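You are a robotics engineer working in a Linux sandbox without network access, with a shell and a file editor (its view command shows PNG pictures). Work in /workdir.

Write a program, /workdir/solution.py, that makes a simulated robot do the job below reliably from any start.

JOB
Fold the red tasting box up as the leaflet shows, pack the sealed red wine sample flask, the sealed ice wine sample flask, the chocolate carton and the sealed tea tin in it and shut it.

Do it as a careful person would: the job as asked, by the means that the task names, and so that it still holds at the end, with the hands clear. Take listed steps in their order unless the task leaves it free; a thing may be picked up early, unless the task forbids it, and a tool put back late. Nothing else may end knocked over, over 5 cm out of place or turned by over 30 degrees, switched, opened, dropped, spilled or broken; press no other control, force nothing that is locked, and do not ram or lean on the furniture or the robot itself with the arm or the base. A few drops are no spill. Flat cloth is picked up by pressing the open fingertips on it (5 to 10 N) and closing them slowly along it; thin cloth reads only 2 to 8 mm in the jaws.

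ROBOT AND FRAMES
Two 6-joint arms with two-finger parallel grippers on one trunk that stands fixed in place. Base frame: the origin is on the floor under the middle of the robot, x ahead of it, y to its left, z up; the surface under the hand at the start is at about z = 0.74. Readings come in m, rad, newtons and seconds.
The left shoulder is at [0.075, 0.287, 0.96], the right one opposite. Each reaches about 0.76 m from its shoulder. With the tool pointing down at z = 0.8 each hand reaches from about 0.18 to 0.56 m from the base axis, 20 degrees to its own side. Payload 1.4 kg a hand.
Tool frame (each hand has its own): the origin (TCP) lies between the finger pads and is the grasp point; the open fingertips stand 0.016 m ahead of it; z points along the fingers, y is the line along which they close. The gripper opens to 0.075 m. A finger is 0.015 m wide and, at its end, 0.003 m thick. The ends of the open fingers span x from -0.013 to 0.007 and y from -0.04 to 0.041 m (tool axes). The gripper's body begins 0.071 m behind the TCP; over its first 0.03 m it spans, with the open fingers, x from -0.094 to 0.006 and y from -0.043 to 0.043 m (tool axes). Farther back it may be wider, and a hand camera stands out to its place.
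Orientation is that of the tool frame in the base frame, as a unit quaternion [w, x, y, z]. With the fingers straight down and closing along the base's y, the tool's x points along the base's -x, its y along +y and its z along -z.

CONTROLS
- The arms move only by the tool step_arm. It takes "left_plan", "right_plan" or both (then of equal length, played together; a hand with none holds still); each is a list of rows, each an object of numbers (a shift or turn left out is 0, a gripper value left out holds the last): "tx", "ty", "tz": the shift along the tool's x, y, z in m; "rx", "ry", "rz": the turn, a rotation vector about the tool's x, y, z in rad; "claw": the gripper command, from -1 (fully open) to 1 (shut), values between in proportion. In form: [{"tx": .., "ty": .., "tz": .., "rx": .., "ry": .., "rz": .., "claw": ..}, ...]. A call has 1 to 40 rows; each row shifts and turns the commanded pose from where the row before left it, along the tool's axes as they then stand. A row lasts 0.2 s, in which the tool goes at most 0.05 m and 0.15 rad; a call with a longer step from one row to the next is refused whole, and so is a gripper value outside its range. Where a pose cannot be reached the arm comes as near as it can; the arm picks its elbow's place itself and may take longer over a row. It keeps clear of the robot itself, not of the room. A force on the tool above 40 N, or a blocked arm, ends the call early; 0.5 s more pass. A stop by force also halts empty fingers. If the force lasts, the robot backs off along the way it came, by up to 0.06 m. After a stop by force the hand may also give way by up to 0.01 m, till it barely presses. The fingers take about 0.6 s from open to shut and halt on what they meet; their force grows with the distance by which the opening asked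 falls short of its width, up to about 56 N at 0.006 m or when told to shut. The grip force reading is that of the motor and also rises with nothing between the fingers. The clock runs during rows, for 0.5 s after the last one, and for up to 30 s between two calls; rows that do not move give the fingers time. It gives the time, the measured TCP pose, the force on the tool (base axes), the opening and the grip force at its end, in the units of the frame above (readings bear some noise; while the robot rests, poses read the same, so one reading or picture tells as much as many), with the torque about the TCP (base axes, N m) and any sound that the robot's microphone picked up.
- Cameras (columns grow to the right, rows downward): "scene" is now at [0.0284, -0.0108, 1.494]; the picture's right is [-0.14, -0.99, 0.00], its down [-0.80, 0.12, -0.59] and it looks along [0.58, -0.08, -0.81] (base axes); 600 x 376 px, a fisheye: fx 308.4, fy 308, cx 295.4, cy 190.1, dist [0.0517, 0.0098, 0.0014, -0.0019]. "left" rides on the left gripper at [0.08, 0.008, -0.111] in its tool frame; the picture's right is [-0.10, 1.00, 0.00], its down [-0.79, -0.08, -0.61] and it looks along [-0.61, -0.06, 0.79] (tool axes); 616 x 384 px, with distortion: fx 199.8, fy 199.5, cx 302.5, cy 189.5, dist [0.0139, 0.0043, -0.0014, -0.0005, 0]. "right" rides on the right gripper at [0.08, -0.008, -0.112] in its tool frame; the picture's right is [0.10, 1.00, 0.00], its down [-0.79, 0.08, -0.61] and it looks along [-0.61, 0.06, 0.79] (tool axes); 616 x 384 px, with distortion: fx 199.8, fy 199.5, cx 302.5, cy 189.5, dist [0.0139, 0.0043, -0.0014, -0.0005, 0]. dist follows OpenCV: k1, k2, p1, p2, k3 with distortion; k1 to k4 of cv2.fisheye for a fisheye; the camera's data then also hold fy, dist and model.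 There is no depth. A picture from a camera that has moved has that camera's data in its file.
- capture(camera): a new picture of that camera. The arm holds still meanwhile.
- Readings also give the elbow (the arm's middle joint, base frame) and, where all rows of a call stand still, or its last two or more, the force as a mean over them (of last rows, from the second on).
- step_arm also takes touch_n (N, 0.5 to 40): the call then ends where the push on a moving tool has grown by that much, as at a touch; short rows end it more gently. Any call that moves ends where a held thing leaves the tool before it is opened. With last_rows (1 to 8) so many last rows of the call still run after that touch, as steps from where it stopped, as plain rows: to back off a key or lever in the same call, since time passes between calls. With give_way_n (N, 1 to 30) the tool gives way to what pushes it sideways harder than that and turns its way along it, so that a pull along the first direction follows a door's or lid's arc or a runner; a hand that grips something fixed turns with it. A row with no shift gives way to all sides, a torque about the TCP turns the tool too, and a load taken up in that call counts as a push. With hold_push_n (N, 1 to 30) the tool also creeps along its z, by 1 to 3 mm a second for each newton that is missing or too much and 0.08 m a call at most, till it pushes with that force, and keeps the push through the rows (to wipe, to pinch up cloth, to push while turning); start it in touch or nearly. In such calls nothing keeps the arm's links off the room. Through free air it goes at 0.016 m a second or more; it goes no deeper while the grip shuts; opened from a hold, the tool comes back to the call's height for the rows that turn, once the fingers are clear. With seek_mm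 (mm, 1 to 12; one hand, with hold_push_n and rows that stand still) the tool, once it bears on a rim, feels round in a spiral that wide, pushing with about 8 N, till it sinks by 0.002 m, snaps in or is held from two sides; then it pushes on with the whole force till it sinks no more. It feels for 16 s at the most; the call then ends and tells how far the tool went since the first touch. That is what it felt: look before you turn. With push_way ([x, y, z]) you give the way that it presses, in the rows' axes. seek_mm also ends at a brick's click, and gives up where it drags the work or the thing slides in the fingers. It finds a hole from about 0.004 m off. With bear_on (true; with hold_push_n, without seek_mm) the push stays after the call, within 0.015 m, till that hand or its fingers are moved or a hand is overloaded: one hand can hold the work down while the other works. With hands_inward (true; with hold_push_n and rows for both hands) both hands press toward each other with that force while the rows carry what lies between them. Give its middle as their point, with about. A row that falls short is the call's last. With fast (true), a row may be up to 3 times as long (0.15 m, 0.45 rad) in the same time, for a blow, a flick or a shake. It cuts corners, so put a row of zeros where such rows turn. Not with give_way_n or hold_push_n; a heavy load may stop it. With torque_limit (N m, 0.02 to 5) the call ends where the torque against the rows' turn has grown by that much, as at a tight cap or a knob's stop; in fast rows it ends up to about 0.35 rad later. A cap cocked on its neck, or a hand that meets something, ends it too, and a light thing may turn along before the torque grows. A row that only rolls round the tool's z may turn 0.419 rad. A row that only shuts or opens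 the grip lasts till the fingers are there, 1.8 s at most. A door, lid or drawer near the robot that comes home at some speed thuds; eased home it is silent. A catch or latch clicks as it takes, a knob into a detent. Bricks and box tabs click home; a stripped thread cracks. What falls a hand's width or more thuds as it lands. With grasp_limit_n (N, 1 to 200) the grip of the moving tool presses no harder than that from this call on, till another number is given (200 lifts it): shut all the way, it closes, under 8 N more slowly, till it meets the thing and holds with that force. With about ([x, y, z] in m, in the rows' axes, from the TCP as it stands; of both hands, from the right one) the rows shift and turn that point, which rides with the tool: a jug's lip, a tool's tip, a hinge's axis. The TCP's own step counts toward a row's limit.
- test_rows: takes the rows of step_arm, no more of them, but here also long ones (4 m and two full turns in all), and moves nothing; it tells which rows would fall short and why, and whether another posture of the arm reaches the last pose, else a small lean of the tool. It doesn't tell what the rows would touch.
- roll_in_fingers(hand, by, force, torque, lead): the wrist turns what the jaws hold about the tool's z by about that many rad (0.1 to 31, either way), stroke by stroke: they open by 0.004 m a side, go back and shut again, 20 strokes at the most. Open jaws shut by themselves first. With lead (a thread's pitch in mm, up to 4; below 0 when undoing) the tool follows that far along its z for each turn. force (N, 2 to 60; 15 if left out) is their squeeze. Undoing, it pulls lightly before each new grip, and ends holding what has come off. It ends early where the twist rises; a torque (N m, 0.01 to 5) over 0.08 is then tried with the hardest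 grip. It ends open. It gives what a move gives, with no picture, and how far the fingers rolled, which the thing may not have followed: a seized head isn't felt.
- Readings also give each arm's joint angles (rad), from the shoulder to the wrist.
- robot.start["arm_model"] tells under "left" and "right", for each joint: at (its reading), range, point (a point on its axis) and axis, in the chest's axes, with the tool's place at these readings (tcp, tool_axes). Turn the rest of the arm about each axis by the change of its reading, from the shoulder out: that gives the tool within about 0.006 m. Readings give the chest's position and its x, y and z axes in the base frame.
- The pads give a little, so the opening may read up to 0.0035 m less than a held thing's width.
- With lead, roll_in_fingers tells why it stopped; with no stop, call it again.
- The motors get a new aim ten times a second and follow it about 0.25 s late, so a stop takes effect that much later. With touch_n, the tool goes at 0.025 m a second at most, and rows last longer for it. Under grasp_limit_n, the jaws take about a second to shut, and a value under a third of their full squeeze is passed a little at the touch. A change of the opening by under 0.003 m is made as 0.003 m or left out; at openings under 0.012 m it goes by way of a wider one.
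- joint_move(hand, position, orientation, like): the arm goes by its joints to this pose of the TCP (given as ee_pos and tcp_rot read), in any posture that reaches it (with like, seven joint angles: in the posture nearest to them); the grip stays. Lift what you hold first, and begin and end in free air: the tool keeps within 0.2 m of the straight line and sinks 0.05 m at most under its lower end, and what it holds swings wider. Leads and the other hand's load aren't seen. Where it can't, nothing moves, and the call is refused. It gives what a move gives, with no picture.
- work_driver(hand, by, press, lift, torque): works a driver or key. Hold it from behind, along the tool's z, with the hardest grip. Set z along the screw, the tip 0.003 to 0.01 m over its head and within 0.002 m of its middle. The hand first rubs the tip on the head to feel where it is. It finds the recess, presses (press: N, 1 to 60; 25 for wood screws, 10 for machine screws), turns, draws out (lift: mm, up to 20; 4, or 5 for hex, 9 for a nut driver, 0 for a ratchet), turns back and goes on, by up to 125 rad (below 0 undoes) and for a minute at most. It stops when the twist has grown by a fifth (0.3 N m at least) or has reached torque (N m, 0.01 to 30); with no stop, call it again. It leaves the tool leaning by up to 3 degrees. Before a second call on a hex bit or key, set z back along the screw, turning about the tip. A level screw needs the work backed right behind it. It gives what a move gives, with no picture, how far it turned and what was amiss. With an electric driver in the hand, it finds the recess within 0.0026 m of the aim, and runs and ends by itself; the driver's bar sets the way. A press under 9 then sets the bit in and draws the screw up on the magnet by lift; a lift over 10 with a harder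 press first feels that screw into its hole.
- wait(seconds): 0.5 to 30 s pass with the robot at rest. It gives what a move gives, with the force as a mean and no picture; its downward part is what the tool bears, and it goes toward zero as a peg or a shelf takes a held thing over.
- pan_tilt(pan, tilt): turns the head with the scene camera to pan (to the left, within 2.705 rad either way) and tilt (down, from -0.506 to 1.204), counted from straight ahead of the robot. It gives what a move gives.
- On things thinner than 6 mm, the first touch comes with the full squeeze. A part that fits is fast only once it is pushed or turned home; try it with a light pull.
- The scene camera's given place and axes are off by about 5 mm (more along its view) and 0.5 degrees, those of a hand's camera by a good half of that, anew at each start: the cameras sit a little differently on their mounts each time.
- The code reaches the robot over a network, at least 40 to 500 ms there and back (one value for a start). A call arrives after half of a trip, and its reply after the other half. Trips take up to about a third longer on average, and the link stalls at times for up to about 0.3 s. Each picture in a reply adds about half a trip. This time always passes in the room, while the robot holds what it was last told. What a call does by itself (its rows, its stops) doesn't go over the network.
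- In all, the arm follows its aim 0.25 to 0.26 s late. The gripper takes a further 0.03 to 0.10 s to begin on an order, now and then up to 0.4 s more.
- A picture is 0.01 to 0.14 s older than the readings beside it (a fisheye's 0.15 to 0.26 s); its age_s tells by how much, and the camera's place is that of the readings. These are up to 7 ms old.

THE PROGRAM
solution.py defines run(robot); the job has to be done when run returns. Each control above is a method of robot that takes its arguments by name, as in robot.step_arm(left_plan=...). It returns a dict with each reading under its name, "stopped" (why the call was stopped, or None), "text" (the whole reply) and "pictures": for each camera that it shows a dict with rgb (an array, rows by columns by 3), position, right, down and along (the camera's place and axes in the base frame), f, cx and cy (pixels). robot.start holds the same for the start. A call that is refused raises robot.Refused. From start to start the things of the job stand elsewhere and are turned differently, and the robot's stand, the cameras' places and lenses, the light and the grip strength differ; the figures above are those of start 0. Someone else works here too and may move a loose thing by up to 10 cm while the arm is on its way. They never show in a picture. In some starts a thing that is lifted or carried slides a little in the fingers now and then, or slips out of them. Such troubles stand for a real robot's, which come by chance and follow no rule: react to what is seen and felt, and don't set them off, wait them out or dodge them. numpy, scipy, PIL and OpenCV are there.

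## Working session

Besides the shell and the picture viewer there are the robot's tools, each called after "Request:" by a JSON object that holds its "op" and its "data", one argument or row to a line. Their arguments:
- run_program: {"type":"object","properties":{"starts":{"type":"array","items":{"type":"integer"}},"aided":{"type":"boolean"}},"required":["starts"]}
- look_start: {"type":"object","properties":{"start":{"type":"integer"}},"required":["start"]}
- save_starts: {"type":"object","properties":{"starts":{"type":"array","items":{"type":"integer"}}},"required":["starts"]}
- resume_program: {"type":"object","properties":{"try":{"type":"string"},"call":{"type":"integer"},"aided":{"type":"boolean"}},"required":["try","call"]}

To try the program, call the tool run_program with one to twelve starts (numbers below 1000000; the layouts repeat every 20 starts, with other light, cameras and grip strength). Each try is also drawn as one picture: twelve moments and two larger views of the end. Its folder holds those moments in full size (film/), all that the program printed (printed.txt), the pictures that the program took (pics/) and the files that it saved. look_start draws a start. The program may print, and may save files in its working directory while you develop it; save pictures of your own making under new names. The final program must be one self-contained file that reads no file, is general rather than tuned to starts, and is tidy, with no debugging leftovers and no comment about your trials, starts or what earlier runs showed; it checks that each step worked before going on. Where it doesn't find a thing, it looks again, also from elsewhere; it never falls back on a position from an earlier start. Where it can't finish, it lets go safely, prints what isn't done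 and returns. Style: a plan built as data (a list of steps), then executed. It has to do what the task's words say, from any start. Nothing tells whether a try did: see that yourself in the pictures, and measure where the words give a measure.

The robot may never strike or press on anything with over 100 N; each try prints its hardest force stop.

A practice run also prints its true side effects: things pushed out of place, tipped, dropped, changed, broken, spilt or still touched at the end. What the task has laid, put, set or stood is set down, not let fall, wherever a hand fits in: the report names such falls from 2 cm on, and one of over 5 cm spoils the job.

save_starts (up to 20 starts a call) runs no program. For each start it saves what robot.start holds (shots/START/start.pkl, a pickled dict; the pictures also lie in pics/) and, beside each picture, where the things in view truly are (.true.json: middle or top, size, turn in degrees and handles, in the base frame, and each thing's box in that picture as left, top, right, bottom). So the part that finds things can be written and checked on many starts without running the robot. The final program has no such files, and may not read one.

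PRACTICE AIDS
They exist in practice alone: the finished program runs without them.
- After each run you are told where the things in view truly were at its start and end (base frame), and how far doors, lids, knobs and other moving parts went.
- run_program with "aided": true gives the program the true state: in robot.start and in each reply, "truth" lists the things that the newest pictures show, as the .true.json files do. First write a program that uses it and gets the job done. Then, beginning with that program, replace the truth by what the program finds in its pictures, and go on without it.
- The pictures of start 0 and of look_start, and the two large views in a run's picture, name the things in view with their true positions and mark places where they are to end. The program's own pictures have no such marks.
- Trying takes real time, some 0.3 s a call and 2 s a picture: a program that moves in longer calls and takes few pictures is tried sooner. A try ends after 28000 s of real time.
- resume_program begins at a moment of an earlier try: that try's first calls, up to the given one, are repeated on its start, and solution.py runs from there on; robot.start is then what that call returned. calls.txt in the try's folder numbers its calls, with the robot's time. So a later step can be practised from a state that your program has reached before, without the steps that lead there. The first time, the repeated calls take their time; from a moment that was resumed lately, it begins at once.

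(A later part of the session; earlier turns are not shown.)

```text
truly, parts that move: red tasting box left front ear turns from 90 (shut) to 0 (open) degrees: -0 at the start, -8.4 to 148.5 on the way, 89.6 at the end; red tasting box left side turns from 90 (shut) to 0 (open) degrees: 0 at the start, 0 to 141.8 on the way, 89.4 at the end; red tasting box front wall turns from 90 (shut) to 0 (open) degrees: -0 at the start, -0 to 90.3 on the way, 89.5 at the end; red tasting box left back ear turns from 90 (shut) to 0 (open) degrees: 0 at the start, -8.4 to 143.8 on the way, 89.6 at the end; red tasting box wall top turns from 90 (shut) to 0 (open) degrees: -0 at the start, -0 to 99.7 on the way, 91.9 at the end; red tasting box inner wall turns from 90 (shut) to 0 (open) degrees: -0 at the start, -0 to 104 on the way, 87.3 at the end; red tasting box back wall turns from 90 (shut) to 0 (open) degrees: -0 at the start, -1.7 to 90.5 on the way, 90 at the end; red tasting box left lid wing turns from 90 (shut) to 0 (open) degrees: 0 at the start, 0 to 151.4 on the way, 90.6 at the end

start 74: the program ran to its end; ended at 970 s after 446 calls; force stops 0; side effects: none; picture: runs/051_start74/film.png
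truly, at the start (base frame, m): red tasting box middle [0.43, 0.129, 0.741], turned -115.0 degrees; sealed red wine sample flask middle [0.359, 0.327, 0.751], turned 158.0 degrees; red tasting box inside top [0.431, 0.129, 0.742], turned -115.0 degrees; sealed ice wine sample flask middle [0.491, 0.336, 0.75], turned -90.0 degrees; chocolate carton middle [0.321, -0.166, 0.75], turned 57.0 degrees; sealed tea tin middle [0.443, -0.15, 0.751], turned -154.0 degrees; red tasting box right front ear middle [0.291, 0.049, 0.741], turned to -0.0 degrees (shut 90.0, open 0.0); red tasting box left front ear middle [0.404, 0.287, 0.741], turned to 0.0 degrees (shut 90.0, open 0.0); red tasting box inner wall middle [0.297, 0.192, 0.741], turned to 0.0 degrees (shut 90.0, open 0.0); red tasting box right side middle [0.373, 0.01, 0.741], turned to -0.0 degrees (shut 90.0, open 0.0); red tasting box wall top middle [0.322, 0.18, 0.741], turned to 0.0 degrees (shut 90.0, open 0.0); red tasting box front wall middle [0.348, 0.168, 0.741], turned to -0.0 degrees (shut 90.0, open 0.0); red tasting box right back ear middle [0.454, -0.029, 0.741], turned to 0.0 degrees (shut 90.0, open 0.0); red tasting box left side middle [0.487, 0.248, 0.741], turned to 0.0 degrees (shut 90.0, open 0.0); red tasting box right lid wing middle [0.541, -0.059, 0.741], turned to 0.0 degrees (shut 90.0, open 0.0); red tasting box left back ear middle [0.568, 0.209, 0.741], turned to 0.0 degrees (shut 90.0, open 0.0)
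truly, at the end (base frame, m): red tasting box left lid wing middle [0.344, 0.106, 0.772], turned to 90.6 degrees (shut 90.0, open 0.0); red tasting box left side middle [0.343, 0.11, 0.767], turned to 89.3 degrees (shut 90.0, open 0.0); red tasting box right lid wing middle [0.342, -0.099, 0.772], turned to 89.4 degrees (shut 90.0, open 0.0); red tasting box right side middle [0.341, -0.103, 0.767], turned to 89.3 degrees (shut 90.0, open 0.0); red tasting box left front ear middle [0.28, 0.081, 0.767], turned to 89.6 degrees (shut 90.0, open 0.0); red tasting box right front ear middle [0.279, -0.073, 0.767], turned to 89.6 degrees (shut 90.0, open 0.0); red tasting box lid middle [0.346, 0.004, 0.791], turned to 91.9 degrees (shut 90.0, open 0.0); red tasting box wall top middle [0.279, 0.004, 0.793], turned to 91.5 degrees (shut 90.0, open 0.0); red tasting box lid flap middle [0.285, 0.004, 0.768], turned to 88.3 degrees (shut 90.0, open 0.0); red tasting box inner wall middle [0.282, 0.004, 0.767], turned to 87.7 degrees (shut 90.0, open 0.0); red tasting box front wall middle [0.277, 0.004, 0.767], turned to 89.5 degrees (shut 90.0, open 0.0); red tasting box back wall middle [0.407, 0.003, 0.767], turned to 89.6 degrees (shut 90.0, open 0.0)
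truly, parts that move: red tasting box right front ear turns from 90 (shut) to 0 (open) degrees: -0 at the start, -6.1 to 147.7 on the way, 89.6 at the end; red tasting box left front ear turns from 90 (shut) to 0 (open) degrees: 0 at the start, -6 to 147 on the way, 89.6 at the end; red tasting box inner wall turns from 90 (shut) to 0 (open) degrees: 0 at the start, 0 to 105.5 on the way, 87.7 at the end; red tasting box right side turns from 90 (shut) to 0 (open) degrees: -0 at the start, -0 to 140.6 on the way, 89.3 at the end; red tasting box wall top turns from 90 (shut) to 0 (open) degrees: 0 at the start, 0 to 102.6 on the way, 91.5 at the end; red tasting box front wall turns from 90 (shut) to 0 (open) degrees: -0 at the start, -0 to 90.5 on the way, 89.5 at the end; red tasting box right back ear turns from 90 (shut) to 0 (open) degrees: 0 at the start, -6.1 to 149.9 on the way, 89.6 at the end; red tasting box left side turns from 90 (shut) to 0 (open) degrees: 0 at the start, 0 to 140.6 on the way, 89.3 at the end

start 77: the program ran to its end; ended at 1061 s after 446 calls; force stops 0; side effects: none; picture: runs/051_start77/film.png
truly, at the start (base frame, m): red tasting box middle [0.275, 0.065, 0.741], turned -84.0 degrees; sealed red wine sample flask middle [0.259, 0.289, 0.75], turned -95.0 degrees; red tasting box inside top [0.277, 0.065, 0.742], turned -84.0 degrees; sealed ice wine sample flask middle [0.458, 0.313, 0.75], turned -57.0 degrees; chocolate carton middle [0.422, -0.259, 0.75], turned 121.0 degrees; sealed tea tin middle [0.232, -0.154, 0.751], turned -158.0 degrees; red tasting box right side middle [0.29, -0.066, 0.741], turned to 0.0 degrees (shut 90.0, open 0.0); red tasting box right back ear middle [0.379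, -0.056, 0.741], turned to 0.0 degrees (shut 90.0, open 0.0); red tasting box right front ear middle [0.199, -0.076, 0.741], turned to -0.0 degrees (shut 90.0, open 0.0); red tasting box left back ear middle [0.351, 0.206, 0.741], turned to 0.0 degrees (shut 90.0, open 0.0); red tasting box left side middle [0.261, 0.196, 0.741], turned to 0.0 degrees (shut 90.0, open 0.0); red tasting box right lid wing middle [0.469, -0.037, 0.741], turned to 0.0 degrees (shut 90.0, open 0.0); red tasting box left lid wing middle [0.442, 0.206, 0.741], turned to 0.0 degrees (shut 90.0, open 0.0); red tasting box back wall middle [0.366, 0.075, 0.741], turned to -0.0 degrees (shut 90.0, open 0.0); red tasting box front wall middle [0.185, 0.055, 0.741], turned to -0.0 degrees (shut 90.0, open 0.0); red tasting box left front ear middle [0.17, 0.186, 0.741], turned to -0.0 degrees (shut 90.0, open 0.0)
truly, at the end (base frame, m): red tasting box middle [0.27, -0.008, 0.741], turned -90.0 degrees; sealed red wine sample flask middle [0.282, 0.063, 0.752], turned -91.0 degrees; red tasting box inside top [0.271, -0.008, 0.742], turned -90.0 degrees; sealed ice wine sample flask middle [0.283, 0.013, 0.752], turned -91.0 degrees; chocolate carton middle [0.252, -0.058, 0.752], turned -176.0 degrees; sealed tea tin middle [0.301, -0.05, 0.753], turned 111.0 degrees; red tasting box right lid wing middle [0.354, -0.115, 0.846], turned to 77.9 degrees (shut 90.0, open 0.0); red tasting box left lid wing middle [0.355, 0.094, 0.846], turned to 89.7 degrees (shut 90.0, open 0.0); red tasting box right side middle [0.269, -0.114, 0.767], turned to 89.5 degrees (shut 90.0, open 0.0); red tasting box left side middle [0.271, 0.098, 0.767], turned to 89.5 degrees (shut 90.0, open 0.0); red tasting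 box right back ear middle [0.333, -0.087, 0.767], turned to 87.2 degrees (shut 90.0, open 0.0); red tasting box left back ear middle [0.334, 0.07, 0.767], turned to 87.3 degrees (shut 90.0, open 0.0); red tasting box lid flap middle [0.358, -0.009, 0.91], turned to 71.0 degrees (shut 90.0, open 0.0); red tasting box lid middle [0.374, -0.009, 0.841], turned to 37.4 degrees (shut 90.0, open 0.0)
truly, parts that move: red tasting box right side turns from 90 (shut) to 0 (open) degrees: 0 at the start, 0 to 139.3 on the way, 89.5 at the end; red tasting box right back ear turns from 90 (shut) to 0 (open) degrees: 0 at the start, -3.5 to 146.4 on the way, 87.2 at the end; red tasting box right front ear turns from 90 (shut) to 0 (open) degrees: -0 at the start, -3.6 to 147.5 on the way, 89.6 at the end; red tasting box left back ear turns from 90 (shut) to 0 (open) degrees: 0 at the start, -7.6 to 148.6 on the way, 87.3 at the end; red tasting box left side turns from 90 (shut) to 0 (open) degrees: 0 at the start, 0 to 141.4 on the way, 89.5 at the end; red tasting box right lid wing turns from 90 (shut) to 0 (open) degrees: 0 at the start, 0 to 151 on the way, 77.9 at the end; red tasting box left lid wing turns from 90 (shut) to 0 (open) degrees: 0 at the start, 0 to 150.5 on the way, 89.7 at the end; red tasting box back wall turns from 90 (shut) to 0 (open) degrees: -0 at the start, -1.6 to 90.5 on the way, 48.4 at the end

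start 65: the program ran to its end; ended at 913 s after 421 calls; force stops 0; side effects: none; picture: runs/051_start65/film.png
truly, at the start (base frame, m): red tasting box middle [0.437, 0.126, 0.741], turned -83.0 degrees; sealed red wine sample flask middle [0.378, 0.318, 0.75], turned -91.0 degrees; red tasting box inside top [0.438, 0.126, 0.742], turned -83.0 degrees; sealed ice wine sample flask middle [0.594, 0.33, 0.75], turned -123.0 degrees; chocolate carton middle [0.279, -0.176, 0.75], turned -161.0 degrees; sealed tea tin middle [0.574, -0.07, 0.751], turned -41.0 degrees; red tasting box left front ear middle [0.33, 0.245, 0.741], turned to -0.0 degrees (shut 90.0, open 0.0); red tasting box left side middle [0.421, 0.257, 0.741], turned to 0.0 degrees (shut 90.0, open 0.0); red tasting box right front ear middle [0.362, -0.016, 0.741], turned to -0.0 degrees (shut 90.0, open 0.0); red tasting box inner wall middle [0.291, 0.108, 0.741], turned to -0.0 degrees (shut 90.0, open 0.0); red tasting box front wall middle [0.347, 0.115, 0.741], turned to -0.0 degrees (shut 90.0, open 0.0); red tasting box wall top middle [0.319, 0.111, 0.741], turned to -0.0 degrees (shut 90.0, open 0.0); red tasting box left back ear middle [0.51, 0.268, 0.741], turned to 0.0 degrees (shut 90.0, open 0.0); red tasting box right side middle [0.453, -0.005, 0.741], turned to 0.0 degrees (shut 90.0, open 0.0); red tasting box back wall middle [0.527, 0.137, 0.741], turned to -0.0 degrees (shut 90.0, open 0.0); red tasting box left lid wing middle [0.601, 0.269, 0.741], turned to 0.0 degrees (shut 90.0, open 0.0)
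truly, at the end (base frame, m): red tasting box left side middle [0.334, 0.101, 0.767], turned to 89.5 degrees (shut 90.0, open 0.0); red tasting box left lid wing middle [0.337, 0.097, 0.771], turned to 91.0 degrees (shut 90.0, open 0.0); red tasting box right side middle [0.331, -0.112, 0.767], turned to 89.5 degrees (shut 90.0, open 0.0); red tasting box right lid wing middle [0.334, -0.108, 0.771], turned to 89.5 degrees (shut 90.0, open 0.0); red tasting box left front ear middle [0.271, 0.072, 0.767], turned to 89.6 degrees (shut 90.0, open 0.0); red tasting box right front ear middle [0.269, -0.081, 0.767], turned to 89.6 degrees (shut 90.0, open 0.0); red tasting box lid middle [0.338, -0.006, 0.791], turned to 94.3 degrees (shut 90.0, open 0.0); red tasting box wall top middle [0.27, -0.005, 0.793], turned to 94.1 degrees (shut 90.0, open 0.0); red tasting box lid flap middle [0.276, -0.005, 0.766], turned to 85.5 degrees (shut 90.0, open 0.0); red tasting box inner wall middle [0.273, -0.005, 0.767], turned to 85.1 degrees (shut 90.0, open 0.0); red tasting box front wall middle [0.268, -0.004, 0.767], turned to 89.5 degrees (shut 90.0, open 0.0); red tasting box back wall middle [0.398, -0.006, 0.767], turned to 87.8 degrees (shut 90.0, open 0.0)
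truly, parts that move: red tasting box left front ear turns from 90 (shut) to 0 (open) degrees: -0 at the start, -5.2 to 146.1 on the way, 89.6 at the end; red tasting box left side turns from 90 (shut) to 0 (open) degrees: 0 at the start, 0 to 140.2 on the way, 89.5 at the end; red tasting box right front ear turns from 90 (shut) to 0 (open) degrees: -0 at the start, -8.1 to 147.9 on the way, 89.6 at the end; red tasting box inner wall turns from 90 (shut) to 0 (open) degrees: -0 at the start, -0 to 104.2 on the way, 85.1 at the end; red tasting box front wall turns from 90 (shut) to 0 (open) degrees: -0 at the start, -0 to 90.3 on the way, 89.5 at the end; red tasting box wall top turns from 90 (shut) to 0 (open) degrees: -0 at the start, -0 to 101.9 on the way, 94.1 at the end; red tasting box left back ear turns from 90 (shut) to 0 (open) degrees: 0 at the start, -5.2 to 146.7 on the way, 89.5 at the end; red tasting box right side turns from 90 (shut) to 0 (open) degrees: 0 at the start, 0 to 141.7 on the way, 89.5 at the end

start 66: the program ran to its end; ended at 901 s after 416 calls; force stops 0; side effects: none; picture: runs/051_start66/film.png
truly, at the start (base frame, m): red tasting box middle [0.326, 0.002, 0.741], turned -119.0 degrees; sealed red wine sample flask middle [0.252, 0.248, 0.75], turned 88.0 degrees; red tasting box inside top [0.327, 0.001, 0.742], turned -119.0 degrees; sealed ice wine sample flask middle [0.465, 0.203, 0.75], turned -108.0 degrees; chocolate carton middle [0.349, -0.215, 0.75], turned 106.0 degrees; sealed tea tin middle [0.463, -0.286, 0.751], turned 23.0 degrees; red tasting box right back ear middle [0.34, -0.157, 0.741], turned to 0.0 degrees (shut 90.0, open 0.0); red tasting box left front ear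 middle [0.311, 0.161, 0.741], turned to -0.0 degrees (shut 90.0, open 0.0); red tasting box left side middle [0.391, 0.117, 0.741], turned to 0.0 degrees (shut 90.0, open 0.0); red tasting box right lid wing middle [0.425, -0.193, 0.741], turned to 0.0 degrees (shut 90.0, open 0.0); red tasting box right side middle [0.262, -0.114, 0.741], turned to 0.0 degrees (shut 90.0, open 0.0); red tasting box left back ear middle [0.469, 0.073, 0.741], turned to 0.0 degrees (shut 90.0, open 0.0); red tasting box back wall middle [0.406, -0.043, 0.741], turned to -0.0 degrees (shut 90.0, open 0.0); red tasting box front wall middle [0.247, 0.046, 0.741], turned to -0.0 degrees (shut 90.0, open 0.0); red tasting box lid middle [0.481, -0.085, 0.741], turned to -0.0 degrees (shut 90.0, open 0.0); red tasting box wall top middle [0.222, 0.06, 0.741], turned to -0.0 degrees (shut 90.0, open 0.0)
truly, at the end (base frame, m): red tasting box left lid wing middle [0.325, 0.101, 0.772], turned to 90.3 degrees (shut 90.0, open 0.0); red tasting box left side middle [0.324, 0.105, 0.767], turned to 89.3 degrees (shut 90.0, open 0.0); red tasting box right lid wing middle [0.329, -0.104, 0.772], turned to 88.9 degrees (shut 90.0, open 0.0); red tasting box right side middle [0.328, -0.107, 0.767], turned to 89.3 degrees (shut 90.0, open 0.0); red tasting box left front ear middle [0.262, 0.075, 0.767], turned to 89.6 degrees (shut 90.0, open 0.0); red tasting box right front ear middle [0.265, -0.079, 0.767], turned to 89.6 degrees (shut 90.0, open 0.0); red tasting box lid middle [0.33, -0.001, 0.792], turned to 92.1 degrees (shut 90.0, open 0.0); red tasting box wall top middle [0.263, -0.002, 0.793], turned to 91.3 degrees (shut 90.0, open 0.0); red tasting box lid flap middle [0.269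, -0.002, 0.768], turned to 88.0 degrees (shut 90.0, open 0.0); red tasting box inner wall middle [0.266, -0.002, 0.767], turned to 87.9 degrees (shut 90.0, open 0.0); red tasting box front wall middle [0.261, -0.002, 0.767], turned to 89.5 degrees (shut 90.0, open 0.0); red tasting box back wall middle [0.391, 0.0, 0.767], turned to 89.3 degrees (shut 90.0, open 0.0)
truly, parts that move: red tasting box right back ear turns from 90 (shut) to 0 (open) degrees: 0 at the start, -5 to 150.1 on the way, 89.6 at the end; red tasting box left front ear turns from 90 (shut) to 0 (open) degrees: -0 at the start, -4.2 to 147.1 on the way, 89.6 at the end; red tasting box left side turns from 90 (shut) to 0 (open) degrees: 0 at the start, 0 to 139.7 on the way, 89.3 at the end; red tasting box right lid wing turns from 90 (shut) to 0 (open) degrees: 0 at the start, 0 to 151.7 on the way, 88.9 at the end; red tasting box right side turns from 90 (shut) to 0 (open) degrees: 0 at the start, 0 to 140.1 on the way, 89.3 at the end; red tasting box left back ear turns from 90 (shut) to 0 (open) degrees: 0 at the start, -4.2 to 146.5 on the way, 89.6 at the end; red tasting box back wall turns from 90 (shut) to 0 (open) degrees: -0 at the start, -1.7 to 90.5 on the way, 89.3 at the end; red tasting box front wall turns from 90 (shut) to 0 (open) degrees: -0 at the start, -0 to 90.3 on the way, 89.5 at the end

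start 67: the program ran to its end; ended at 868 s after 395 calls; force stops 0; side effects: none; picture: runs/051_start67/film.png
truly, at the start (base frame, m): red tasting box middle [0.406, 0.021, 0.741], turned -109.0 degrees; sealed red wine sample flask middle [0.313, 0.277, 0.75], turned -99.0 degrees; red tasting box inside top [0.407, 0.02, 0.742], turned -109.0 degrees; sealed ice wine sample flask middle [0.493, 0.282, 0.75], turned -98.0 degrees; chocolate carton middle [0.307, -0.217, 0.75], turned -22.0 degrees; sealed tea tin middle [0.498, -0.225, 0.751], turned 124.0 degrees; red tasting box right side middle [0.362, -0.104, 0.741], turned to 0.0 degrees (shut 90.0, open 0.0); red tasting box right front ear middle [0.276, -0.074, 0.741], turned to -0.0 degrees (shut 90.0, open 0.0); red tasting box left front ear middle [0.362, 0.175, 0.741], turned to -0.0 degrees (shut 90.0, open 0.0); red tasting box inner wall middle [0.267, 0.069, 0.741], turned to -0.0 degrees (shut 90.0, open 0.0); red tasting box wall top middle [0.293, 0.06, 0.741], turned to -0.0 degrees (shut 90.0, open 0.0); red tasting box front wall middle [0.32, 0.051, 0.741], turned to -0.0 degrees (shut 90.0, open 0.0); red tasting box right back ear middle [0.447, -0.133, 0.741], turned to 0.0 degrees (shut 90.0, open 0.0); red tasting box left side middle [0.449, 0.146, 0.741], turned to 0.0 degrees (shut 90.0, open 0.0); red tasting box back wall middle [0.491, -0.009, 0.741], turned to -0.0 degrees (shut 90.0, open 0.0); red tasting box right lid wing middle [0.537, -0.154, 0.741], turned to 0.0 degrees (shut 90.0, open 0.0)
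truly, at the end (base frame, m): red tasting box left lid wing middle [0.339, 0.106, 0.77], turned to 88.0 degrees (shut 90.0, open 0.0); red tasting box left side middle [0.338, 0.11, 0.767], turned to 89.4 degrees (shut 90.0, open 0.0); red tasting box right side middle [0.335, -0.103, 0.767], turned to 89.4 degrees (shut 90.0, open 0.0); red tasting box right lid wing middle [0.336, -0.099, 0.77], turned to 89.6 degrees (shut 90.0, open 0.0); red tasting box left front ear middle [0.276, 0.081, 0.767], turned to 89.6 degrees (shut 90.0, open 0.0); red tasting box right front ear middle [0.273, -0.073, 0.767], turned to 89.6 degrees (shut 90.0, open 0.0); red tasting box lid middle [0.34, 0.003, 0.79], turned to 92.5 degrees (shut 90.0, open 0.0); red tasting box wall top middle [0.274, 0.004, 0.793], turned to 92.0 degrees (shut 90.0, open 0.0); red tasting box inner wall middle [0.277, 0.004, 0.767], turned to 87.2 degrees (shut 90.0, open 0.0); red tasting box lid flap middle [0.279, 0.004, 0.765], turned to 87.7 degrees (shut 90.0, open 0.0); red tasting box front wall middle [0.272, 0.004, 0.767], turned to 89.5 degrees (shut 90.0, open 0.0); red tasting box back wall middle [0.401, 0.002, 0.767], turned to 90.2 degrees (shut 90.0, open 0.0)
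truly, parts that move: red tasting box right side turns from 90 (shut) to 0 (open) degrees: 0 at the start, 0 to 141.4 on the way, 89.4 at the end; red tasting box right front ear turns from 90 (shut) to 0 (open) degrees: -0 at the start, -7.5 to 145.8 on the way, 89.6 at the end; red tasting box left front ear turns from 90 (shut) to 0 (open) degrees: -0 at the start, -7.5 to 147.1 on the way, 89.6 at the end; red tasting box inner wall turns from 90 (shut) to 0 (open) degrees: -0 at the start, -0 to 105.6 on the way, 87.2 at the end; red tasting box wall top turns from 90 (shut) to 0 (open) degrees: -0 at the start, -0 to 102.8 on the way, 92 at the end; red tasting box front wall turns from 90 (shut) to 0 (open) degrees: -0 at the start, -0 to 90.5 on the way, 89.5 at the end; red tasting box right back ear turns from 90 (shut) to 0 (open) degrees: 0 at the start, -7.5 to 146.9 on the way, 89.7 at the end; red tasting box left side turns from 90 (shut) to 0 (open) degrees: 0 at the start, 0 to 141.3 on the way, 89.4 at the end

start 68: the program ran to its end; ended at 1066 s after 443 calls; force stops 0; side effects: none; picture: runs/051_start68/film.png
truly, at the start (base frame, m): red tasting box middle [0.406, 0.012, 0.741], turned -95.0 degrees; sealed red wine sample flask middle [0.348, 0.291, 0.75], turned -89.0 degrees; red tasting box inside top [0.408, 0.012, 0.742], turned -95.0 degrees; sealed ice wine sample flask middle [0.5, 0.269, 0.75], turned -99.0 degrees; chocolate carton middle [0.305, -0.2, 0.75], turned 175.0 degrees; sealed tea tin middle [0.508, -0.208, 0.751], turned 46.0 degrees; red tasting box right front ear middle [0.303, -0.111, 0.741], turned to -0.0 degrees (shut 90.0, open 0.0); red tasting box left front ear middle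 [0.327, 0.152, 0.741], turned to -0.0 degrees (shut 90.0, open 0.0); red tasting box inner wall middle [0.26, 0.026, 0.741], turned to -0.0 degrees (shut 90.0, open 0.0); red tasting box wall top middle [0.288, 0.023, 0.741], turned to -0.0 degrees (shut 90.0, open 0.0); red tasting box front wall middle [0.316, 0.021, 0.741], turned to -0.0 degrees (shut 90.0, open 0.0); red tasting box right side middle [0.394, -0.119, 0.741], turned to 0.0 degrees (shut 90.0, open 0.0); red tasting box left side middle [0.419, 0.144, 0.741], turned to 0.0 degrees (shut 90.0, open 0.0); red tasting box right back ear middle [0.484, -0.127, 0.741], turned to 0.0 degrees (shut 90.0, open 0.0); red tasting box left back ear middle [0.508, 0.135, 0.741], turned to 0.0 degrees (shut 90.0, open 0.0); red tasting box back wall middle [0.497, 0.004, 0.741], turned to -0.0 degrees (shut 90.0, open 0.0)
truly, at the end (base frame, m): red tasting box left side middle [0.322, 0.106, 0.767], turned to 89.4 degrees (shut 90.0, open 0.0); red tasting box left lid wing middle [0.323, 0.102, 0.77], turned to 89.8 degrees (shut 90.0, open 0.0); red tasting box right side middle [0.326, -0.107, 0.767], turned to 89.4 degrees (shut 90.0, open 0.0); red tasting box right lid wing middle [0.327, -0.103, 0.77], turned to 90.8 degrees (shut 90.0, open 0.0); red tasting box left front ear middle [0.26, 0.075, 0.767], turned to 89.6 degrees (shut 90.0, open 0.0); red tasting box right front ear middle [0.263, -0.079, 0.767], turned to 89.6 degrees (shut 90.0, open 0.0); red tasting box lid middle [0.327, 0.0, 0.79], turned to 92.7 degrees (shut 90.0, open 0.0); red tasting box wall top middle [0.261, -0.002, 0.793], turned to 91.1 degrees (shut 90.0, open 0.0); red tasting box lid flap middle [0.267, -0.001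, 0.765], turned to 87.6 degrees (shut 90.0, open 0.0); red tasting box front wall middle [0.259, -0.002, 0.767], turned to 89.5 degrees (shut 90.0, open 0.0); red tasting box back wall middle [0.388, 0.001, 0.767], turned to 90.1 degrees (shut 90.0, open 0.0)
truly, parts that move: red tasting box right front ear turns from 90 (shut) to 0 (open) degrees: -0 at the start, -5.8 to 147.2 on the way, 89.6 at the end; red tasting box left front ear turns from 90 (shut) to 0 (open) degrees: -0 at the start, -2.4 to 147 on the way, 89.6 at the end; red tasting box inner wall turns from 90 (shut) to 0 (open) degrees: -0 at the start, -0 to 106.9 on the way, 88.1 at the end; red tasting box wall top turns from 90 (shut) to 0 (open) degrees: -0 at the start, -0 to 101.8 on the way, 91.1 at the end; red tasting box front wall turns from 90 (shut) to 0 (open) degrees: -0 at the start, -0 to 90.4 on the way, 89.5 at the end; red tasting box right side turns from 90 (shut) to 0 (open) degrees: 0 at the start, 0 to 140.5 on the way, 89.4 at the end; red tasting box left side turns from 90 (shut) to 0 (open) degrees: 0 at the start, 0 to 138.6 on the way, 89.4 at the end; red tasting box right back ear turns from 90 (shut) to 0 (open) degrees: 0 at the start, -5.7 to 150 on the way, 89.7 at the end

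start 75: the program ran to its end; ended at 972 s after 475 calls; force stops 0; side effects: none; picture: runs/051_start75/film.png
truly, at the start (base frame, m): red tasting box middle [0.419, 0.036, 0.741], turned -60.0 degrees; sealed red wine sample flask middle [0.332, 0.222, 0.75], turned -106.0 degrees; red tasting box inside top [0.42, 0.036, 0.742], turned -60.0 degrees; sealed ice wine sample flask middle [0.575, 0.229, 0.752], turned 56.0 degrees; chocolate carton middle [0.321, -0.227, 0.75], turned -74.0 degrees; sealed tea tin middle [0.532, -0.276, 0.751], turned 152.0 degrees; red tasting box inner wall middle [0.291, -0.037, 0.741], turned to -0.0 degrees (shut 90.0, open 0.0); red tasting box right front ear middle [0.405, -0.124, 0.741], turned to -0.0 degrees (shut 90.0, open 0.0); red tasting box wall top middle [0.316, -0.023, 0.741], turned to -0.0 degrees (shut 90.0, open 0.0); red tasting box front wall middle [0.34, -0.009, 0.741], turned to -0.0 degrees (shut 90.0, open 0.0); red tasting box right side middle [0.485, -0.079, 0.741], turned to -0.0 degrees (shut 90.0, open 0.0); red tasting box left front ear middle [0.274, 0.105, 0.741], turned to 0.0 degrees (shut 90.0, open 0.0); red tasting box right back ear middle [0.563, -0.034, 0.741], turned to 0.0 degrees (shut 90.0, open 0.0); red tasting box left side middle [0.353, 0.15, 0.741], turned to 0.0 degrees (shut 90.0, open 0.0); red tasting box back wall middle [0.498, 0.081, 0.741], turned to -0.0 degrees (shut 90.0, open 0.0); red tasting box left back ear middle [0.432, 0.195, 0.741], turned to 0.0 degrees (shut 90.0, open 0.0)
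truly, at the end (base frame, m): red tasting box left side middle [0.322, 0.104, 0.767], turned to 89.7 degrees (shut 90.0, open 0.0); red tasting box left lid wing middle [0.325, 0.1, 0.771], turned to 90.3 degrees (shut 90.0, open 0.0); red tasting box right side middle [0.32, -0.108, 0.767], turned to 89.6 degrees (shut 90.0, open 0.0); red tasting box right lid wing middle [0.323, -0.104, 0.771], turned to 90.0 degrees (shut 90.0, open 0.0); red tasting box left front ear middle [0.26, 0.076, 0.767], turned to 89.6 degrees (shut 90.0, open 0.0); red tasting box right front ear middle [0.258, -0.078, 0.767], turned to 89.6 degrees (shut 90.0, open 0.0); red tasting box lid middle [0.327, -0.002, 0.791], turned to 94.3 degrees (shut 90.0, open 0.0); red tasting box wall top middle [0.259, -0.001, 0.793], turned to 95.4 degrees (shut 90.0, open 0.0); red tasting box lid flap middle [0.265, -0.001, 0.766], turned to 85.5 degrees (shut 90.0, open 0.0); red tasting box inner wall middle [0.261, -0.001, 0.767], turned to 83.8 degrees (shut 90.0, open 0.0); red tasting box front wall middle [0.256, -0.001, 0.767], turned to 89.5 degrees (shut 90.0, open 0.0); red tasting box back wall middle [0.387, -0.003, 0.767], turned to 87.8 degrees (shut 90.0, open 0.0)
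truly, parts that move: red tasting box inner wall turns from 90 (shut) to 0 (open) degrees: -0 at the start, -0 to 104.2 on the way, 83.8 at the end; red tasting box right front ear turns from 90 (shut) to 0 (open) degrees: -0 at the start, -4.6 to 148 on the way, 89.6 at the end; red tasting box wall top turns from 90 (shut) to 0 (open) degrees: -0 at the start, -0 to 102.4 on the way, 95.4 at the end; red tasting box front wall turns from 90 (shut) to 0 (open) degrees: -0 at the start, -0 to 90.5 on the way, 89.5 at the end; red tasting box right side turns from 90 (shut) to 0 (open) degrees: -0 at the start, -0 to 139.9 on the way, 89.6 at the end; red tasting box left front ear turns from 90 (shut) to 0 (open) degrees: 0 at the start, -4.3 to 147.8 on the way, 89.6 at the end; red tasting box right back ear turns from 90 (shut) to 0 (open) degrees: 0 at the start, -4.6 to 146.3 on the way, 89.5 at the end; red tasting box left side turns from 90 (shut) to 0 (open) degrees: 0 at the start, 0 to 139.7 on the way, 89.7 at the end

start 76: the program ran to its end; ended at 864 s after 377 calls; force stops 0; side effects: none; picture: runs/051_start76/film.png
truly, at the start (base frame, m): red tasting box middle [0.338, -0.015, 0.741], turned -95.0 degrees; sealed red wine sample flask middle [0.312, 0.226, 0.75], turned 146.0 degrees; red tasting box inside top [0.339, -0.015, 0.742], turned -95.0 degrees; sealed ice wine sample flask middle [0.506, 0.222, 0.75], turned -106.0 degrees; chocolate carton middle [0.28, -0.269, 0.75], turned 10.0 degrees; sealed tea tin middle [0.49, -0.231, 0.751], turned 15.0 degrees; red tasting box right front ear middle [0.236, -0.139, 0.741], turned to -0.0 degrees (shut 90.0, open 0.0); red tasting box front wall middle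 [0.247, -0.008, 0.741], turned to -0.0 degrees (shut 90.0, open 0.0); red tasting box wall top middle [0.219, -0.006, 0.741], turned to -0.0 degrees (shut 90.0, open 0.0); red tasting box right side middle [0.328, -0.147, 0.741], turned to 0.0 degrees (shut 90.0, open 0.0); red tasting box left side middle [0.348, 0.116, 0.741], turned to 0.0 degrees (shut 90.0, open 0.0); red tasting box left front ear middle [0.257, 0.123, 0.741], turned to -0.0 degrees (shut 90.0, open 0.0); red tasting box inner wall middle [0.191, -0.004, 0.741], turned to -0.0 degrees (shut 90.0, open 0.0); red tasting box left back ear middle [0.438, 0.109, 0.741], turned to 0.0 degrees (shut 90.0, open 0.0); red tasting box right back ear middle [0.417, -0.154, 0.741], turned to 0.0 degrees (shut 90.0, open 0.0); red tasting box back wall middle [0.428, -0.022, 0.741], turned to -0.0 degrees (shut 90.0, open 0.0)
truly, at the end (base frame, m): red tasting box left side middle [0.334, 0.109, 0.767], turned to 89.5 degrees (shut 90.0, open 0.0); red tasting box left lid wing middle [0.336, 0.105, 0.77], turned to 90.7 degrees (shut 90.0, open 0.0); red tasting box right side middle [0.335, -0.103, 0.767], turned to 89.5 degrees (shut 90.0, open 0.0); red tasting box right lid wing middle [0.337, -0.099, 0.77], turned to 90.1 degrees (shut 90.0, open 0.0); red tasting box left front ear middle [0.272, 0.08, 0.767], turned to 89.6 degrees (shut 90.0, open 0.0); red tasting box right front ear middle [0.273, -0.074, 0.767], turned to 89.6 degrees (shut 90.0, open 0.0); red tasting box lid middle [0.339, 0.003, 0.79], turned to 93.6 degrees (shut 90.0, open 0.0); red tasting box wall top middle [0.272, 0.003, 0.793], turned to 93.4 degrees (shut 90.0, open 0.0); red tasting box inner wall middle [0.275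, 0.003, 0.767], turned to 85.8 degrees (shut 90.0, open 0.0); red tasting box lid flap middle [0.278, 0.003, 0.765], turned to 86.4 degrees (shut 90.0, open 0.0); red tasting box front wall middle [0.27, 0.003, 0.767], turned to 89.5 degrees (shut 90.0, open 0.0); red tasting box back wall middle [0.4, 0.004, 0.767], turned to 89.0 degrees (shut 90.0, open 0.0)
truly, parts that move: red tasting box right front ear turns from 90 (shut) to 0 (open) degrees: -0 at the start, -5.8 to 147.9 on the way, 89.6 at the end; red tasting box front wall turns from 90 (shut) to 0 (open) degrees: -0 at the start, -0 to 90.4 on the way, 89.5 at the end; red tasting box wall top turns from 90 (shut) to 0 (open) degrees: -0 at the start, -0 to 101.1 on the way, 93.4 at the end; red tasting box right side turns from 90 (shut) to 0 (open) degrees: 0 at the start, 0 to 140.5 on the way, 89.5 at the end; red tasting box left side turns from 90 (shut) to 0 (open) degrees: 0 at the start, 0 to 139.4 on the way, 89.5 at the end; red tasting box left front ear turns from 90 (shut) to 0 (open) degrees: -0 at the start, -3.8 to 146.3 on the way, 89.6 at the end; red tasting box inner wall turns from 90 (shut) to 0 (open) degrees: -0 at the start, -0 to 104.3 on the way, 85.8 at the end; red tasting box left back ear turns from 90 (shut) to 0 (open) degrees: 0 at the start, -3.7 to 146.7 on the way, 89.5 at the end

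start 78: the program ran to its end; ended at 901 s after 387 calls; force stops 0; side effects: none; picture: runs/051_start78/film.png
truly, at the start (base frame, m): red tasting box middle [0.376, -0.075, 0.741], turned -72.0 degrees; sealed red wine sample flask middle [0.321, 0.165, 0.75], turned -91.0 degrees; red tasting box inside top [0.377, -0.075, 0.742], turned -72.0 degrees; sealed ice wine sample flask middle [0.578, 0.168, 0.75], turned -108.0 degrees; chocolate carton middle [0.421, -0.334, 0.75], turned -114.0 degrees; sealed tea tin middle [0.57, -0.267, 0.751], turned -65.0 degrees; red tasting box left front ear middle [0.248, 0.022, 0.741], turned to -0.0 degrees (shut 90.0, open 0.0); red tasting box right front ear middle [0.329, -0.228, 0.741], turned to -0.0 degrees (shut 90.0, open 0.0); red tasting box left side middle [0.335, 0.051, 0.741], turned to 0.0 degrees (shut 90.0, open 0.0); red tasting box right side middle [0.416, -0.201, 0.741], turned to 0.0 degrees (shut 90.0, open 0.0); red tasting box front wall middle [0.289, -0.103, 0.741], turned to -0.0 degrees (shut 90.0, open 0.0); red tasting box wall top middle [0.262, -0.111, 0.741], turned to -0.0 degrees (shut 90.0, open 0.0); red tasting box inner wall middle [0.236, -0.12, 0.741], turned to -0.0 degrees (shut 90.0, open 0.0); red tasting box left back ear middle [0.421, 0.078, 0.741], turned to 0.0 degrees (shut 90.0, open 0.0); red tasting box right back ear middle [0.502, -0.173, 0.741], turned to 0.0 degrees (shut 90.0, open 0.0); red tasting box back wall middle [0.462, -0.047, 0.741], turned to -0.0 degrees (shut 90.0, open 0.0)
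truly, at the end (base frame, m): red tasting box left side middle [0.326, 0.105, 0.767], turned to 89.5 degrees (shut 90.0, open 0.0); red tasting box left lid wing middle [0.328, 0.101, 0.771], turned to 90.1 degrees (shut 90.0, open 0.0); red tasting box right side middle [0.329, -0.108, 0.767], turned to 89.5 degrees (shut 90.0, open 0.0); red tasting box right lid wing middle [0.332, -0.104, 0.771], turned to 89.6 degrees (shut 90.0, open 0.0); red tasting box right front ear middle [0.267, -0.08, 0.767], turned to 89.6 degrees (shut 90.0, open 0.0); red tasting box left front ear middle [0.264, 0.074, 0.767], turned to 89.6 degrees (shut 90.0, open 0.0); red tasting box lid middle [0.332, -0.001, 0.791], turned to 93.8 degrees (shut 90.0, open 0.0); red tasting box wall top middle [0.265, -0.003, 0.793], turned to 93.4 degrees (shut 90.0, open 0.0); red tasting box lid flap middle [0.271, -0.003, 0.766], turned to 86.2 degrees (shut 90.0, open 0.0); red tasting box inner wall middle [0.268, -0.003, 0.767], turned to 85.8 degrees (shut 90.0, open 0.0); red tasting box front wall middle [0.263, -0.003, 0.767], turned to 89.5 degrees (shut 90.0, open 0.0); red tasting box back wall middle [0.393, 0.0, 0.767], turned to 88.5 degrees (shut 90.0, open 0.0)
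truly, parts that move: red tasting box left front ear turns from 90 (shut) to 0 (open) degrees: -0 at the start, -4.4 to 149.1 on the way, 89.6 at the end; red tasting box right front ear turns from 90 (shut) to 0 (open) degrees: -0 at the start, -4.4 to 147 on the way, 89.6 at the end; red tasting box left side turns from 90 (shut) to 0 (open) degrees: 0 at the start, 0 to 139.8 on the way, 89.5 at the end; red tasting box right side turns from 90 (shut) to 0 (open) degrees: 0 at the start, 0 to 139.8 on the way, 89.5 at the end; red tasting box front wall turns from 90 (shut) to 0 (open) degrees: -0 at the start, -0 to 90.5 on the way, 89.5 at the end; red tasting box wall top turns from 90 (shut) to 0 (open) degrees: -0 at the start, -0 to 101.3 on the way, 93.4 at the end; red tasting box inner wall turns from 90 (shut) to 0 (open) degrees: -0 at the start, -0 to 104.5 on the way, 85.8 at the end; red tasting box left back ear turns from 90 (shut) to 0 (open) degrees: 0 at the start, -4.4 to 150.1 on the way, 89.5 at the end
```

```bash
cd /workdir; for d in runs/051_*; do echo "$(basename $d): $(grep -h -E 'MISHAP|File' $d/out.txt | sed -E 's/.*(Failed|OutOfReach): /END /' | cut -c1-70 | tr '\n' ';') $(grep -h '^items' $d/out.txt | grep tea | tail -1)"; done; for d in runs/051_*; do echo "$(basename $d): $(grep -h -E '^== .* [0-9]$' $d/out.txt | sed -E 's/== #[0-9]+ (fold|pack) the //' | tr '\n' ';' | cut -c1-220)"; done
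```

```text
051_start60: #64 MISHAP a move was cut short (stopped in row 6 (right hand): the he; items red 2,66,11,-1 ice 0,16,11,-1 cho -16,-52,11,91 tea 37,-46,12,118
051_start65:  items red 2,65,11,0 ice 1,15,11,1 cho -17,-51,11,90 tea 35,-45,12,50
051_start66:  items red 4,64,11,180 ice 4,14,11,0 cho -17,-51,11,-89 tea 38,-44,12,114
051_start67: #40 MISHAP the chocolate carton has moved; items red 0,65,11,0 ice 1,15,11,0 cho -17,-54,11,91 tea 38,-47,12,214
051_start68: #315 MISHAP the tea tin does not go down; items red 0,67,11,0 ice 2,16,11,0 cho -15,-54,11,270 tea 37,-48,12,136
051_start69: #319 MISHAP the fingers have missed the card;#329 MISHAP the left hand cannot reach the left wing;#339 MISHAP the left hand cannot reach the left wing;#349 MISHAP the left hand cannot reach the left wing;END 4 tries did not do it; items red 5,70,11,178 ice 26,18,12,0 cho -16,-54,11,90 tea 37,-46,12,224
051_start71:  items red 2,66,11,0 ice 1,16,11,0 cho -18,-55,11,270 tea 33,-46,12,153
051_start74: #71 MISHAP a move was cut short (stopped in row 9 (right hand): the ar; items red 1,67,11,178 ice -1,15,11,0 cho -17,-53,11,-89 tea 35,-46,12,-64
051_start75: #42 MISHAP the chocolate carton does not stay in its place;#56 MISHAP the chocolate carton does not stay in its place;#70 MISHAP the chocolate carton does not stay in its place; items red 1,68,11,2 ice 3,18,11,181 cho -19,-55,11,90 tea 32,-44,12,243
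051_start76:  items red 3,68,11,179 ice 2,17,11,0 cho -16,-53,11,271 tea 38,-45,12,106
051_start77: #422 MISHAP something is in the way of the left hand;#428 MISHAP the box does not look as it should;#434 MISHAP the box does not look as it should;#440 MISHAP the box does not look as it should;#446 MISHAP the box does not look as it should;END the box does not look as it should; items red -1,67,11,0 ice 2,17,11,0 cho -18,-55,11,-90 tea 36,-46,12,203
051_start78:  items red 5,68,11,-2 ice -1,17,11,0 cho -19,-54,11,90 tea 35,-44,12,25
051_start60: == #70 set the tea tin aside 1;left front ear in 1;right front ear in 1;left wing in 1;
051_start65: left front ear in 1;right front ear in 1;left wing in 1;
051_start66: left front ear in 1;right front ear in 1;left wing in 1;
051_start67: == #46 set the chocolate carton aside 1;left front ear in 1;right front ear in 1;
051_start68: left front ear in 1;right front ear in 1;tea tin 1;left wing in 1;
051_start69: left front ear in 1;right front ear in 1;left wing in 1;left wing in 2;left wing in 3;
051_start71: left front ear in 1;right front ear in 1;left wing in 1;
051_start74: right side up 1;left front ear in 1;right front ear in 1;left wing in 1;
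051_start75: == #48 set the chocolate carton aside 1;== #62 set the chocolate carton aside 2;== #76 set the chocolate carton aside 3;left front ear in 1;right front ear in 1;left wing in 1;
051_start76: left front ear in 1;right front ear in 1;left wing in 1;
051_start77: left front ear in 1;right front ear in 1;left wing in 1;
051_start78: left front ear in 1;right front ear in 1;left wing in 1;
```

```bash
cd /workdir; cat dev/seg.sh; grep -n -E 'back wall|^tip' runs/051_start69/out.txt | cut -c1-200; grep -h '\[back wall\]' runs/05[01]*/out.txt | sed -E 's/.*est (BW=[0-9]+).*true (BW=[0-9]+).*/\1,\2/' | tr '\n' ' '; echo; sh dev/seg.sh 051_start69 300 330 40 200 | sed -E 's/(FW|IW|LBE|LFE|RBE|RFE|WT)=[0-9-]+ ?//g'
```

```text
# seg.sh RUN_start from to [n] [width] [drop]
grep -v OFF /workdir/runs/$1/out.txt | sed -E "s/ (${6:-LBE|LFE|RBE|RFE})=-?[0-9]+//g; s/np.float64//; s/File \"solution.py\", line [0-9]+, in (run|main|carry_out)( \/ )?//g" | awk -v a="$2" -v b="$3" '$0~a{p=1} p&&$0~b{exit} p' | cut -c1-${5:-150} | head -${4:-60}
91:tip (72, 15, 86, 400, 56) 6 14
120:== #193 fold the back wall up 
121:tip (85, -52, 96, 240, 85) 6 -35
127:#207 [back wall] t=420 est BW=35 FW=90 IW=94 LBE=87 LFE=90 LS=91 RBE=85 RFE=90 RS=90 WT=90 B348,-41,0 | true BW=36 FW=90 LBE=89 LS=92 RBE=89 RS=92 WT=91 B350,-41,741,0,0
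169:OFF back wall 35 21
190:OFF back wall 35 21
BW=35,BW=36 BW=35,BW=36 BW=35,BW=36 BW=35,BW=35 BW=31,BW=31 BW=35,BW=36 BW=36,BW=36 BW=35,BW=36 BW=35,BW=35 BW=27,BW=28 BW=35,BW=36 BW=35,BW=36 BW=35,BW=35 BW=36,BW=36 BW=35,BW=36 BW=35,BW=36 BW=35,BW=36 BW=35,BW=36 BW=35,BW=36 BW=35,BW=36 BW=35,BW=36 
#300 carry r 35,-43,35 e -1,3,1 F 0,-1,0 w49 | BW=21 LS=91 RS=92 B351,-41,741,0,0
#302 carry r 34,-48,6 e -2,-2,-2 F 0,0,4 w49 | BW=21 LS=91 RS=92 B351,-41,741,0,0
#303 carry r 35,-48,7 e -1,-2,-2 F -2,0,1 w58 | BW=21 LS=91 RS=92 B351,-41,741,0,0
#304 carry r 35,-47,79 e -1,-1,-6 F 0,-1,0 w58 | BW=21 LS=91 RS=92 B351,-41,741,0,0
sight tea  right [ 40. -48.] 0.0 
#305 [tea tin] t=586 est BW=35 LS=91 RS=90 B350,-39,-1 | true BW=21 LS=91 RS=92 B351,-41,741,0,0
items red 5,70,11,178 ice 26,18,12,0 cho -16,-54,11,90 tea 37,-46,12,224
== #305 bring the tray to the middle 
#308 slide r 0,-107,31 e 0,-1,-1 F -1,1,2 w24 | BW=21 LS=91 RS=92 B351,-41,741,0,0
#309 pinch r 0,-106,31 e 0,0,-1 F 0,0,1 w1 | BW=21 LS=91 RS=90 B351,-43,741,0,0
#310 slide r -7,-70,31 e 2,-5,-3 F 0,-2,-1 w1 | BW=21 LS=91 RS=90 B346,-7,741,0,0
#312 slide r -11,-66,84 e -2,0,-2 F 2,1,0 w20 | BW=21 LS=91 RS=90 B345,-5,741,0,0
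#313 [slid] t=598 est BW=35 LS=91 RS=90 B341,-4,0 | true BW=21 LS=91 RS=90 B345,-5,741,0,0
== #313 fold the left wing in 
left wing 116 (45, 42) 142.0 30
#315 fold_lid_flap r -25,-94,49 e 0,2,-2 F 0,0,9 w0 | BW=21 RS=90 B345,-5,741,0,0
#316 look left FAILED
#318 fold_lid_flap l 177,127,69 e 2,4,-3 F 7,0,-1 w45 | RS=90 B345,-5,741,0,0
#319 pinch l 166,127,81 e 1,4,-5 F 2,1,0 w0 | BW=21 RS=90 B345,-5,741,0,0
#319 MISHAP the fingers have missed the card
#320 let_go l 165,128,78 e 0,1,-3 F -1,0,0 w14 r -26,-89,59 e 0,5,9 F -1,-1,2 w14 | BW=21 RS=90 B345,-5,741,0,0
#323 pinned l 166,127,81 e 1,1,-4 F -2,0,0 w14 r -29,-93,87 e -3,2,2 F 0,0,-3 w14 | RS=90 B345,-5,741,0,0
#325 REVISED LW -0->40
#325 [lid,left wing] t=620 est BW=28 L=-10 LS=91 LW=-3 RS=90 B343,-4,-1 | true LS=91 RS=90 B345,-5,741,0,0
#329 [lid,left wing] t=626 est BW=21 LS=91 RS=90 B343,-4,-1 | true BW=21 LS=91 RS=90 B345,-5,741,0,0
== #329 fold the left wing in 1
#329 MISHAP the left hand cannot reach the left wing
```

```bash
cd /workdir; sh dev/seg.sh 051_start77 405 430 40 260 | sed -E 's/(FW|IW|LBE|LFE|RBE|RFE|WT)=[0-9-]+ ?//g'; grep -E '^(== .*(wing|tuck)|left wing|right wing|tuck|#[0-9]+ \[lid)' runs/051_start77/out.txt | sed -E 's/(FW|IW|LBE|LFE|RBE|RFE|WT|LS|RS)=[0-9-]+ ?//g' | cut -c1-150
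```

```text
== #336 fold the left wing in 
left wing 116 (45, 42) 142.0 30
#353 [lid,left wing] t=766 est BW=39 L=19 LW=83 B342,-2,0 | true LW=84 B340,-4,741,0,0
== #353 fold the left wing in 1
left wing 140 (45, 42) 152.0 83
#370 [lid,left wing] t=831 est BW=40 L=22 LW=89 B342,-4,0 | true LW=90 B340,-5,741,0,0
== #370 fold the right wing in 
right wing 140 (45, 42) 152.0 20
#387 [lid,right wing] t=898 est BW=40 L=20 LW=88 RW=88 B342,-4,0 | true LW=90 RW=90 B340,-5,741,0,0
== #387 fold the tuck in 
tuck 128 (45, 10) 110.0 20
#404 [lid,tuck] t=955 est BW=46 L=13 LW=89 RW=87 T=69 B343,-2,0 | true LW=90 RW=82 B341,-3,741,0,0
```

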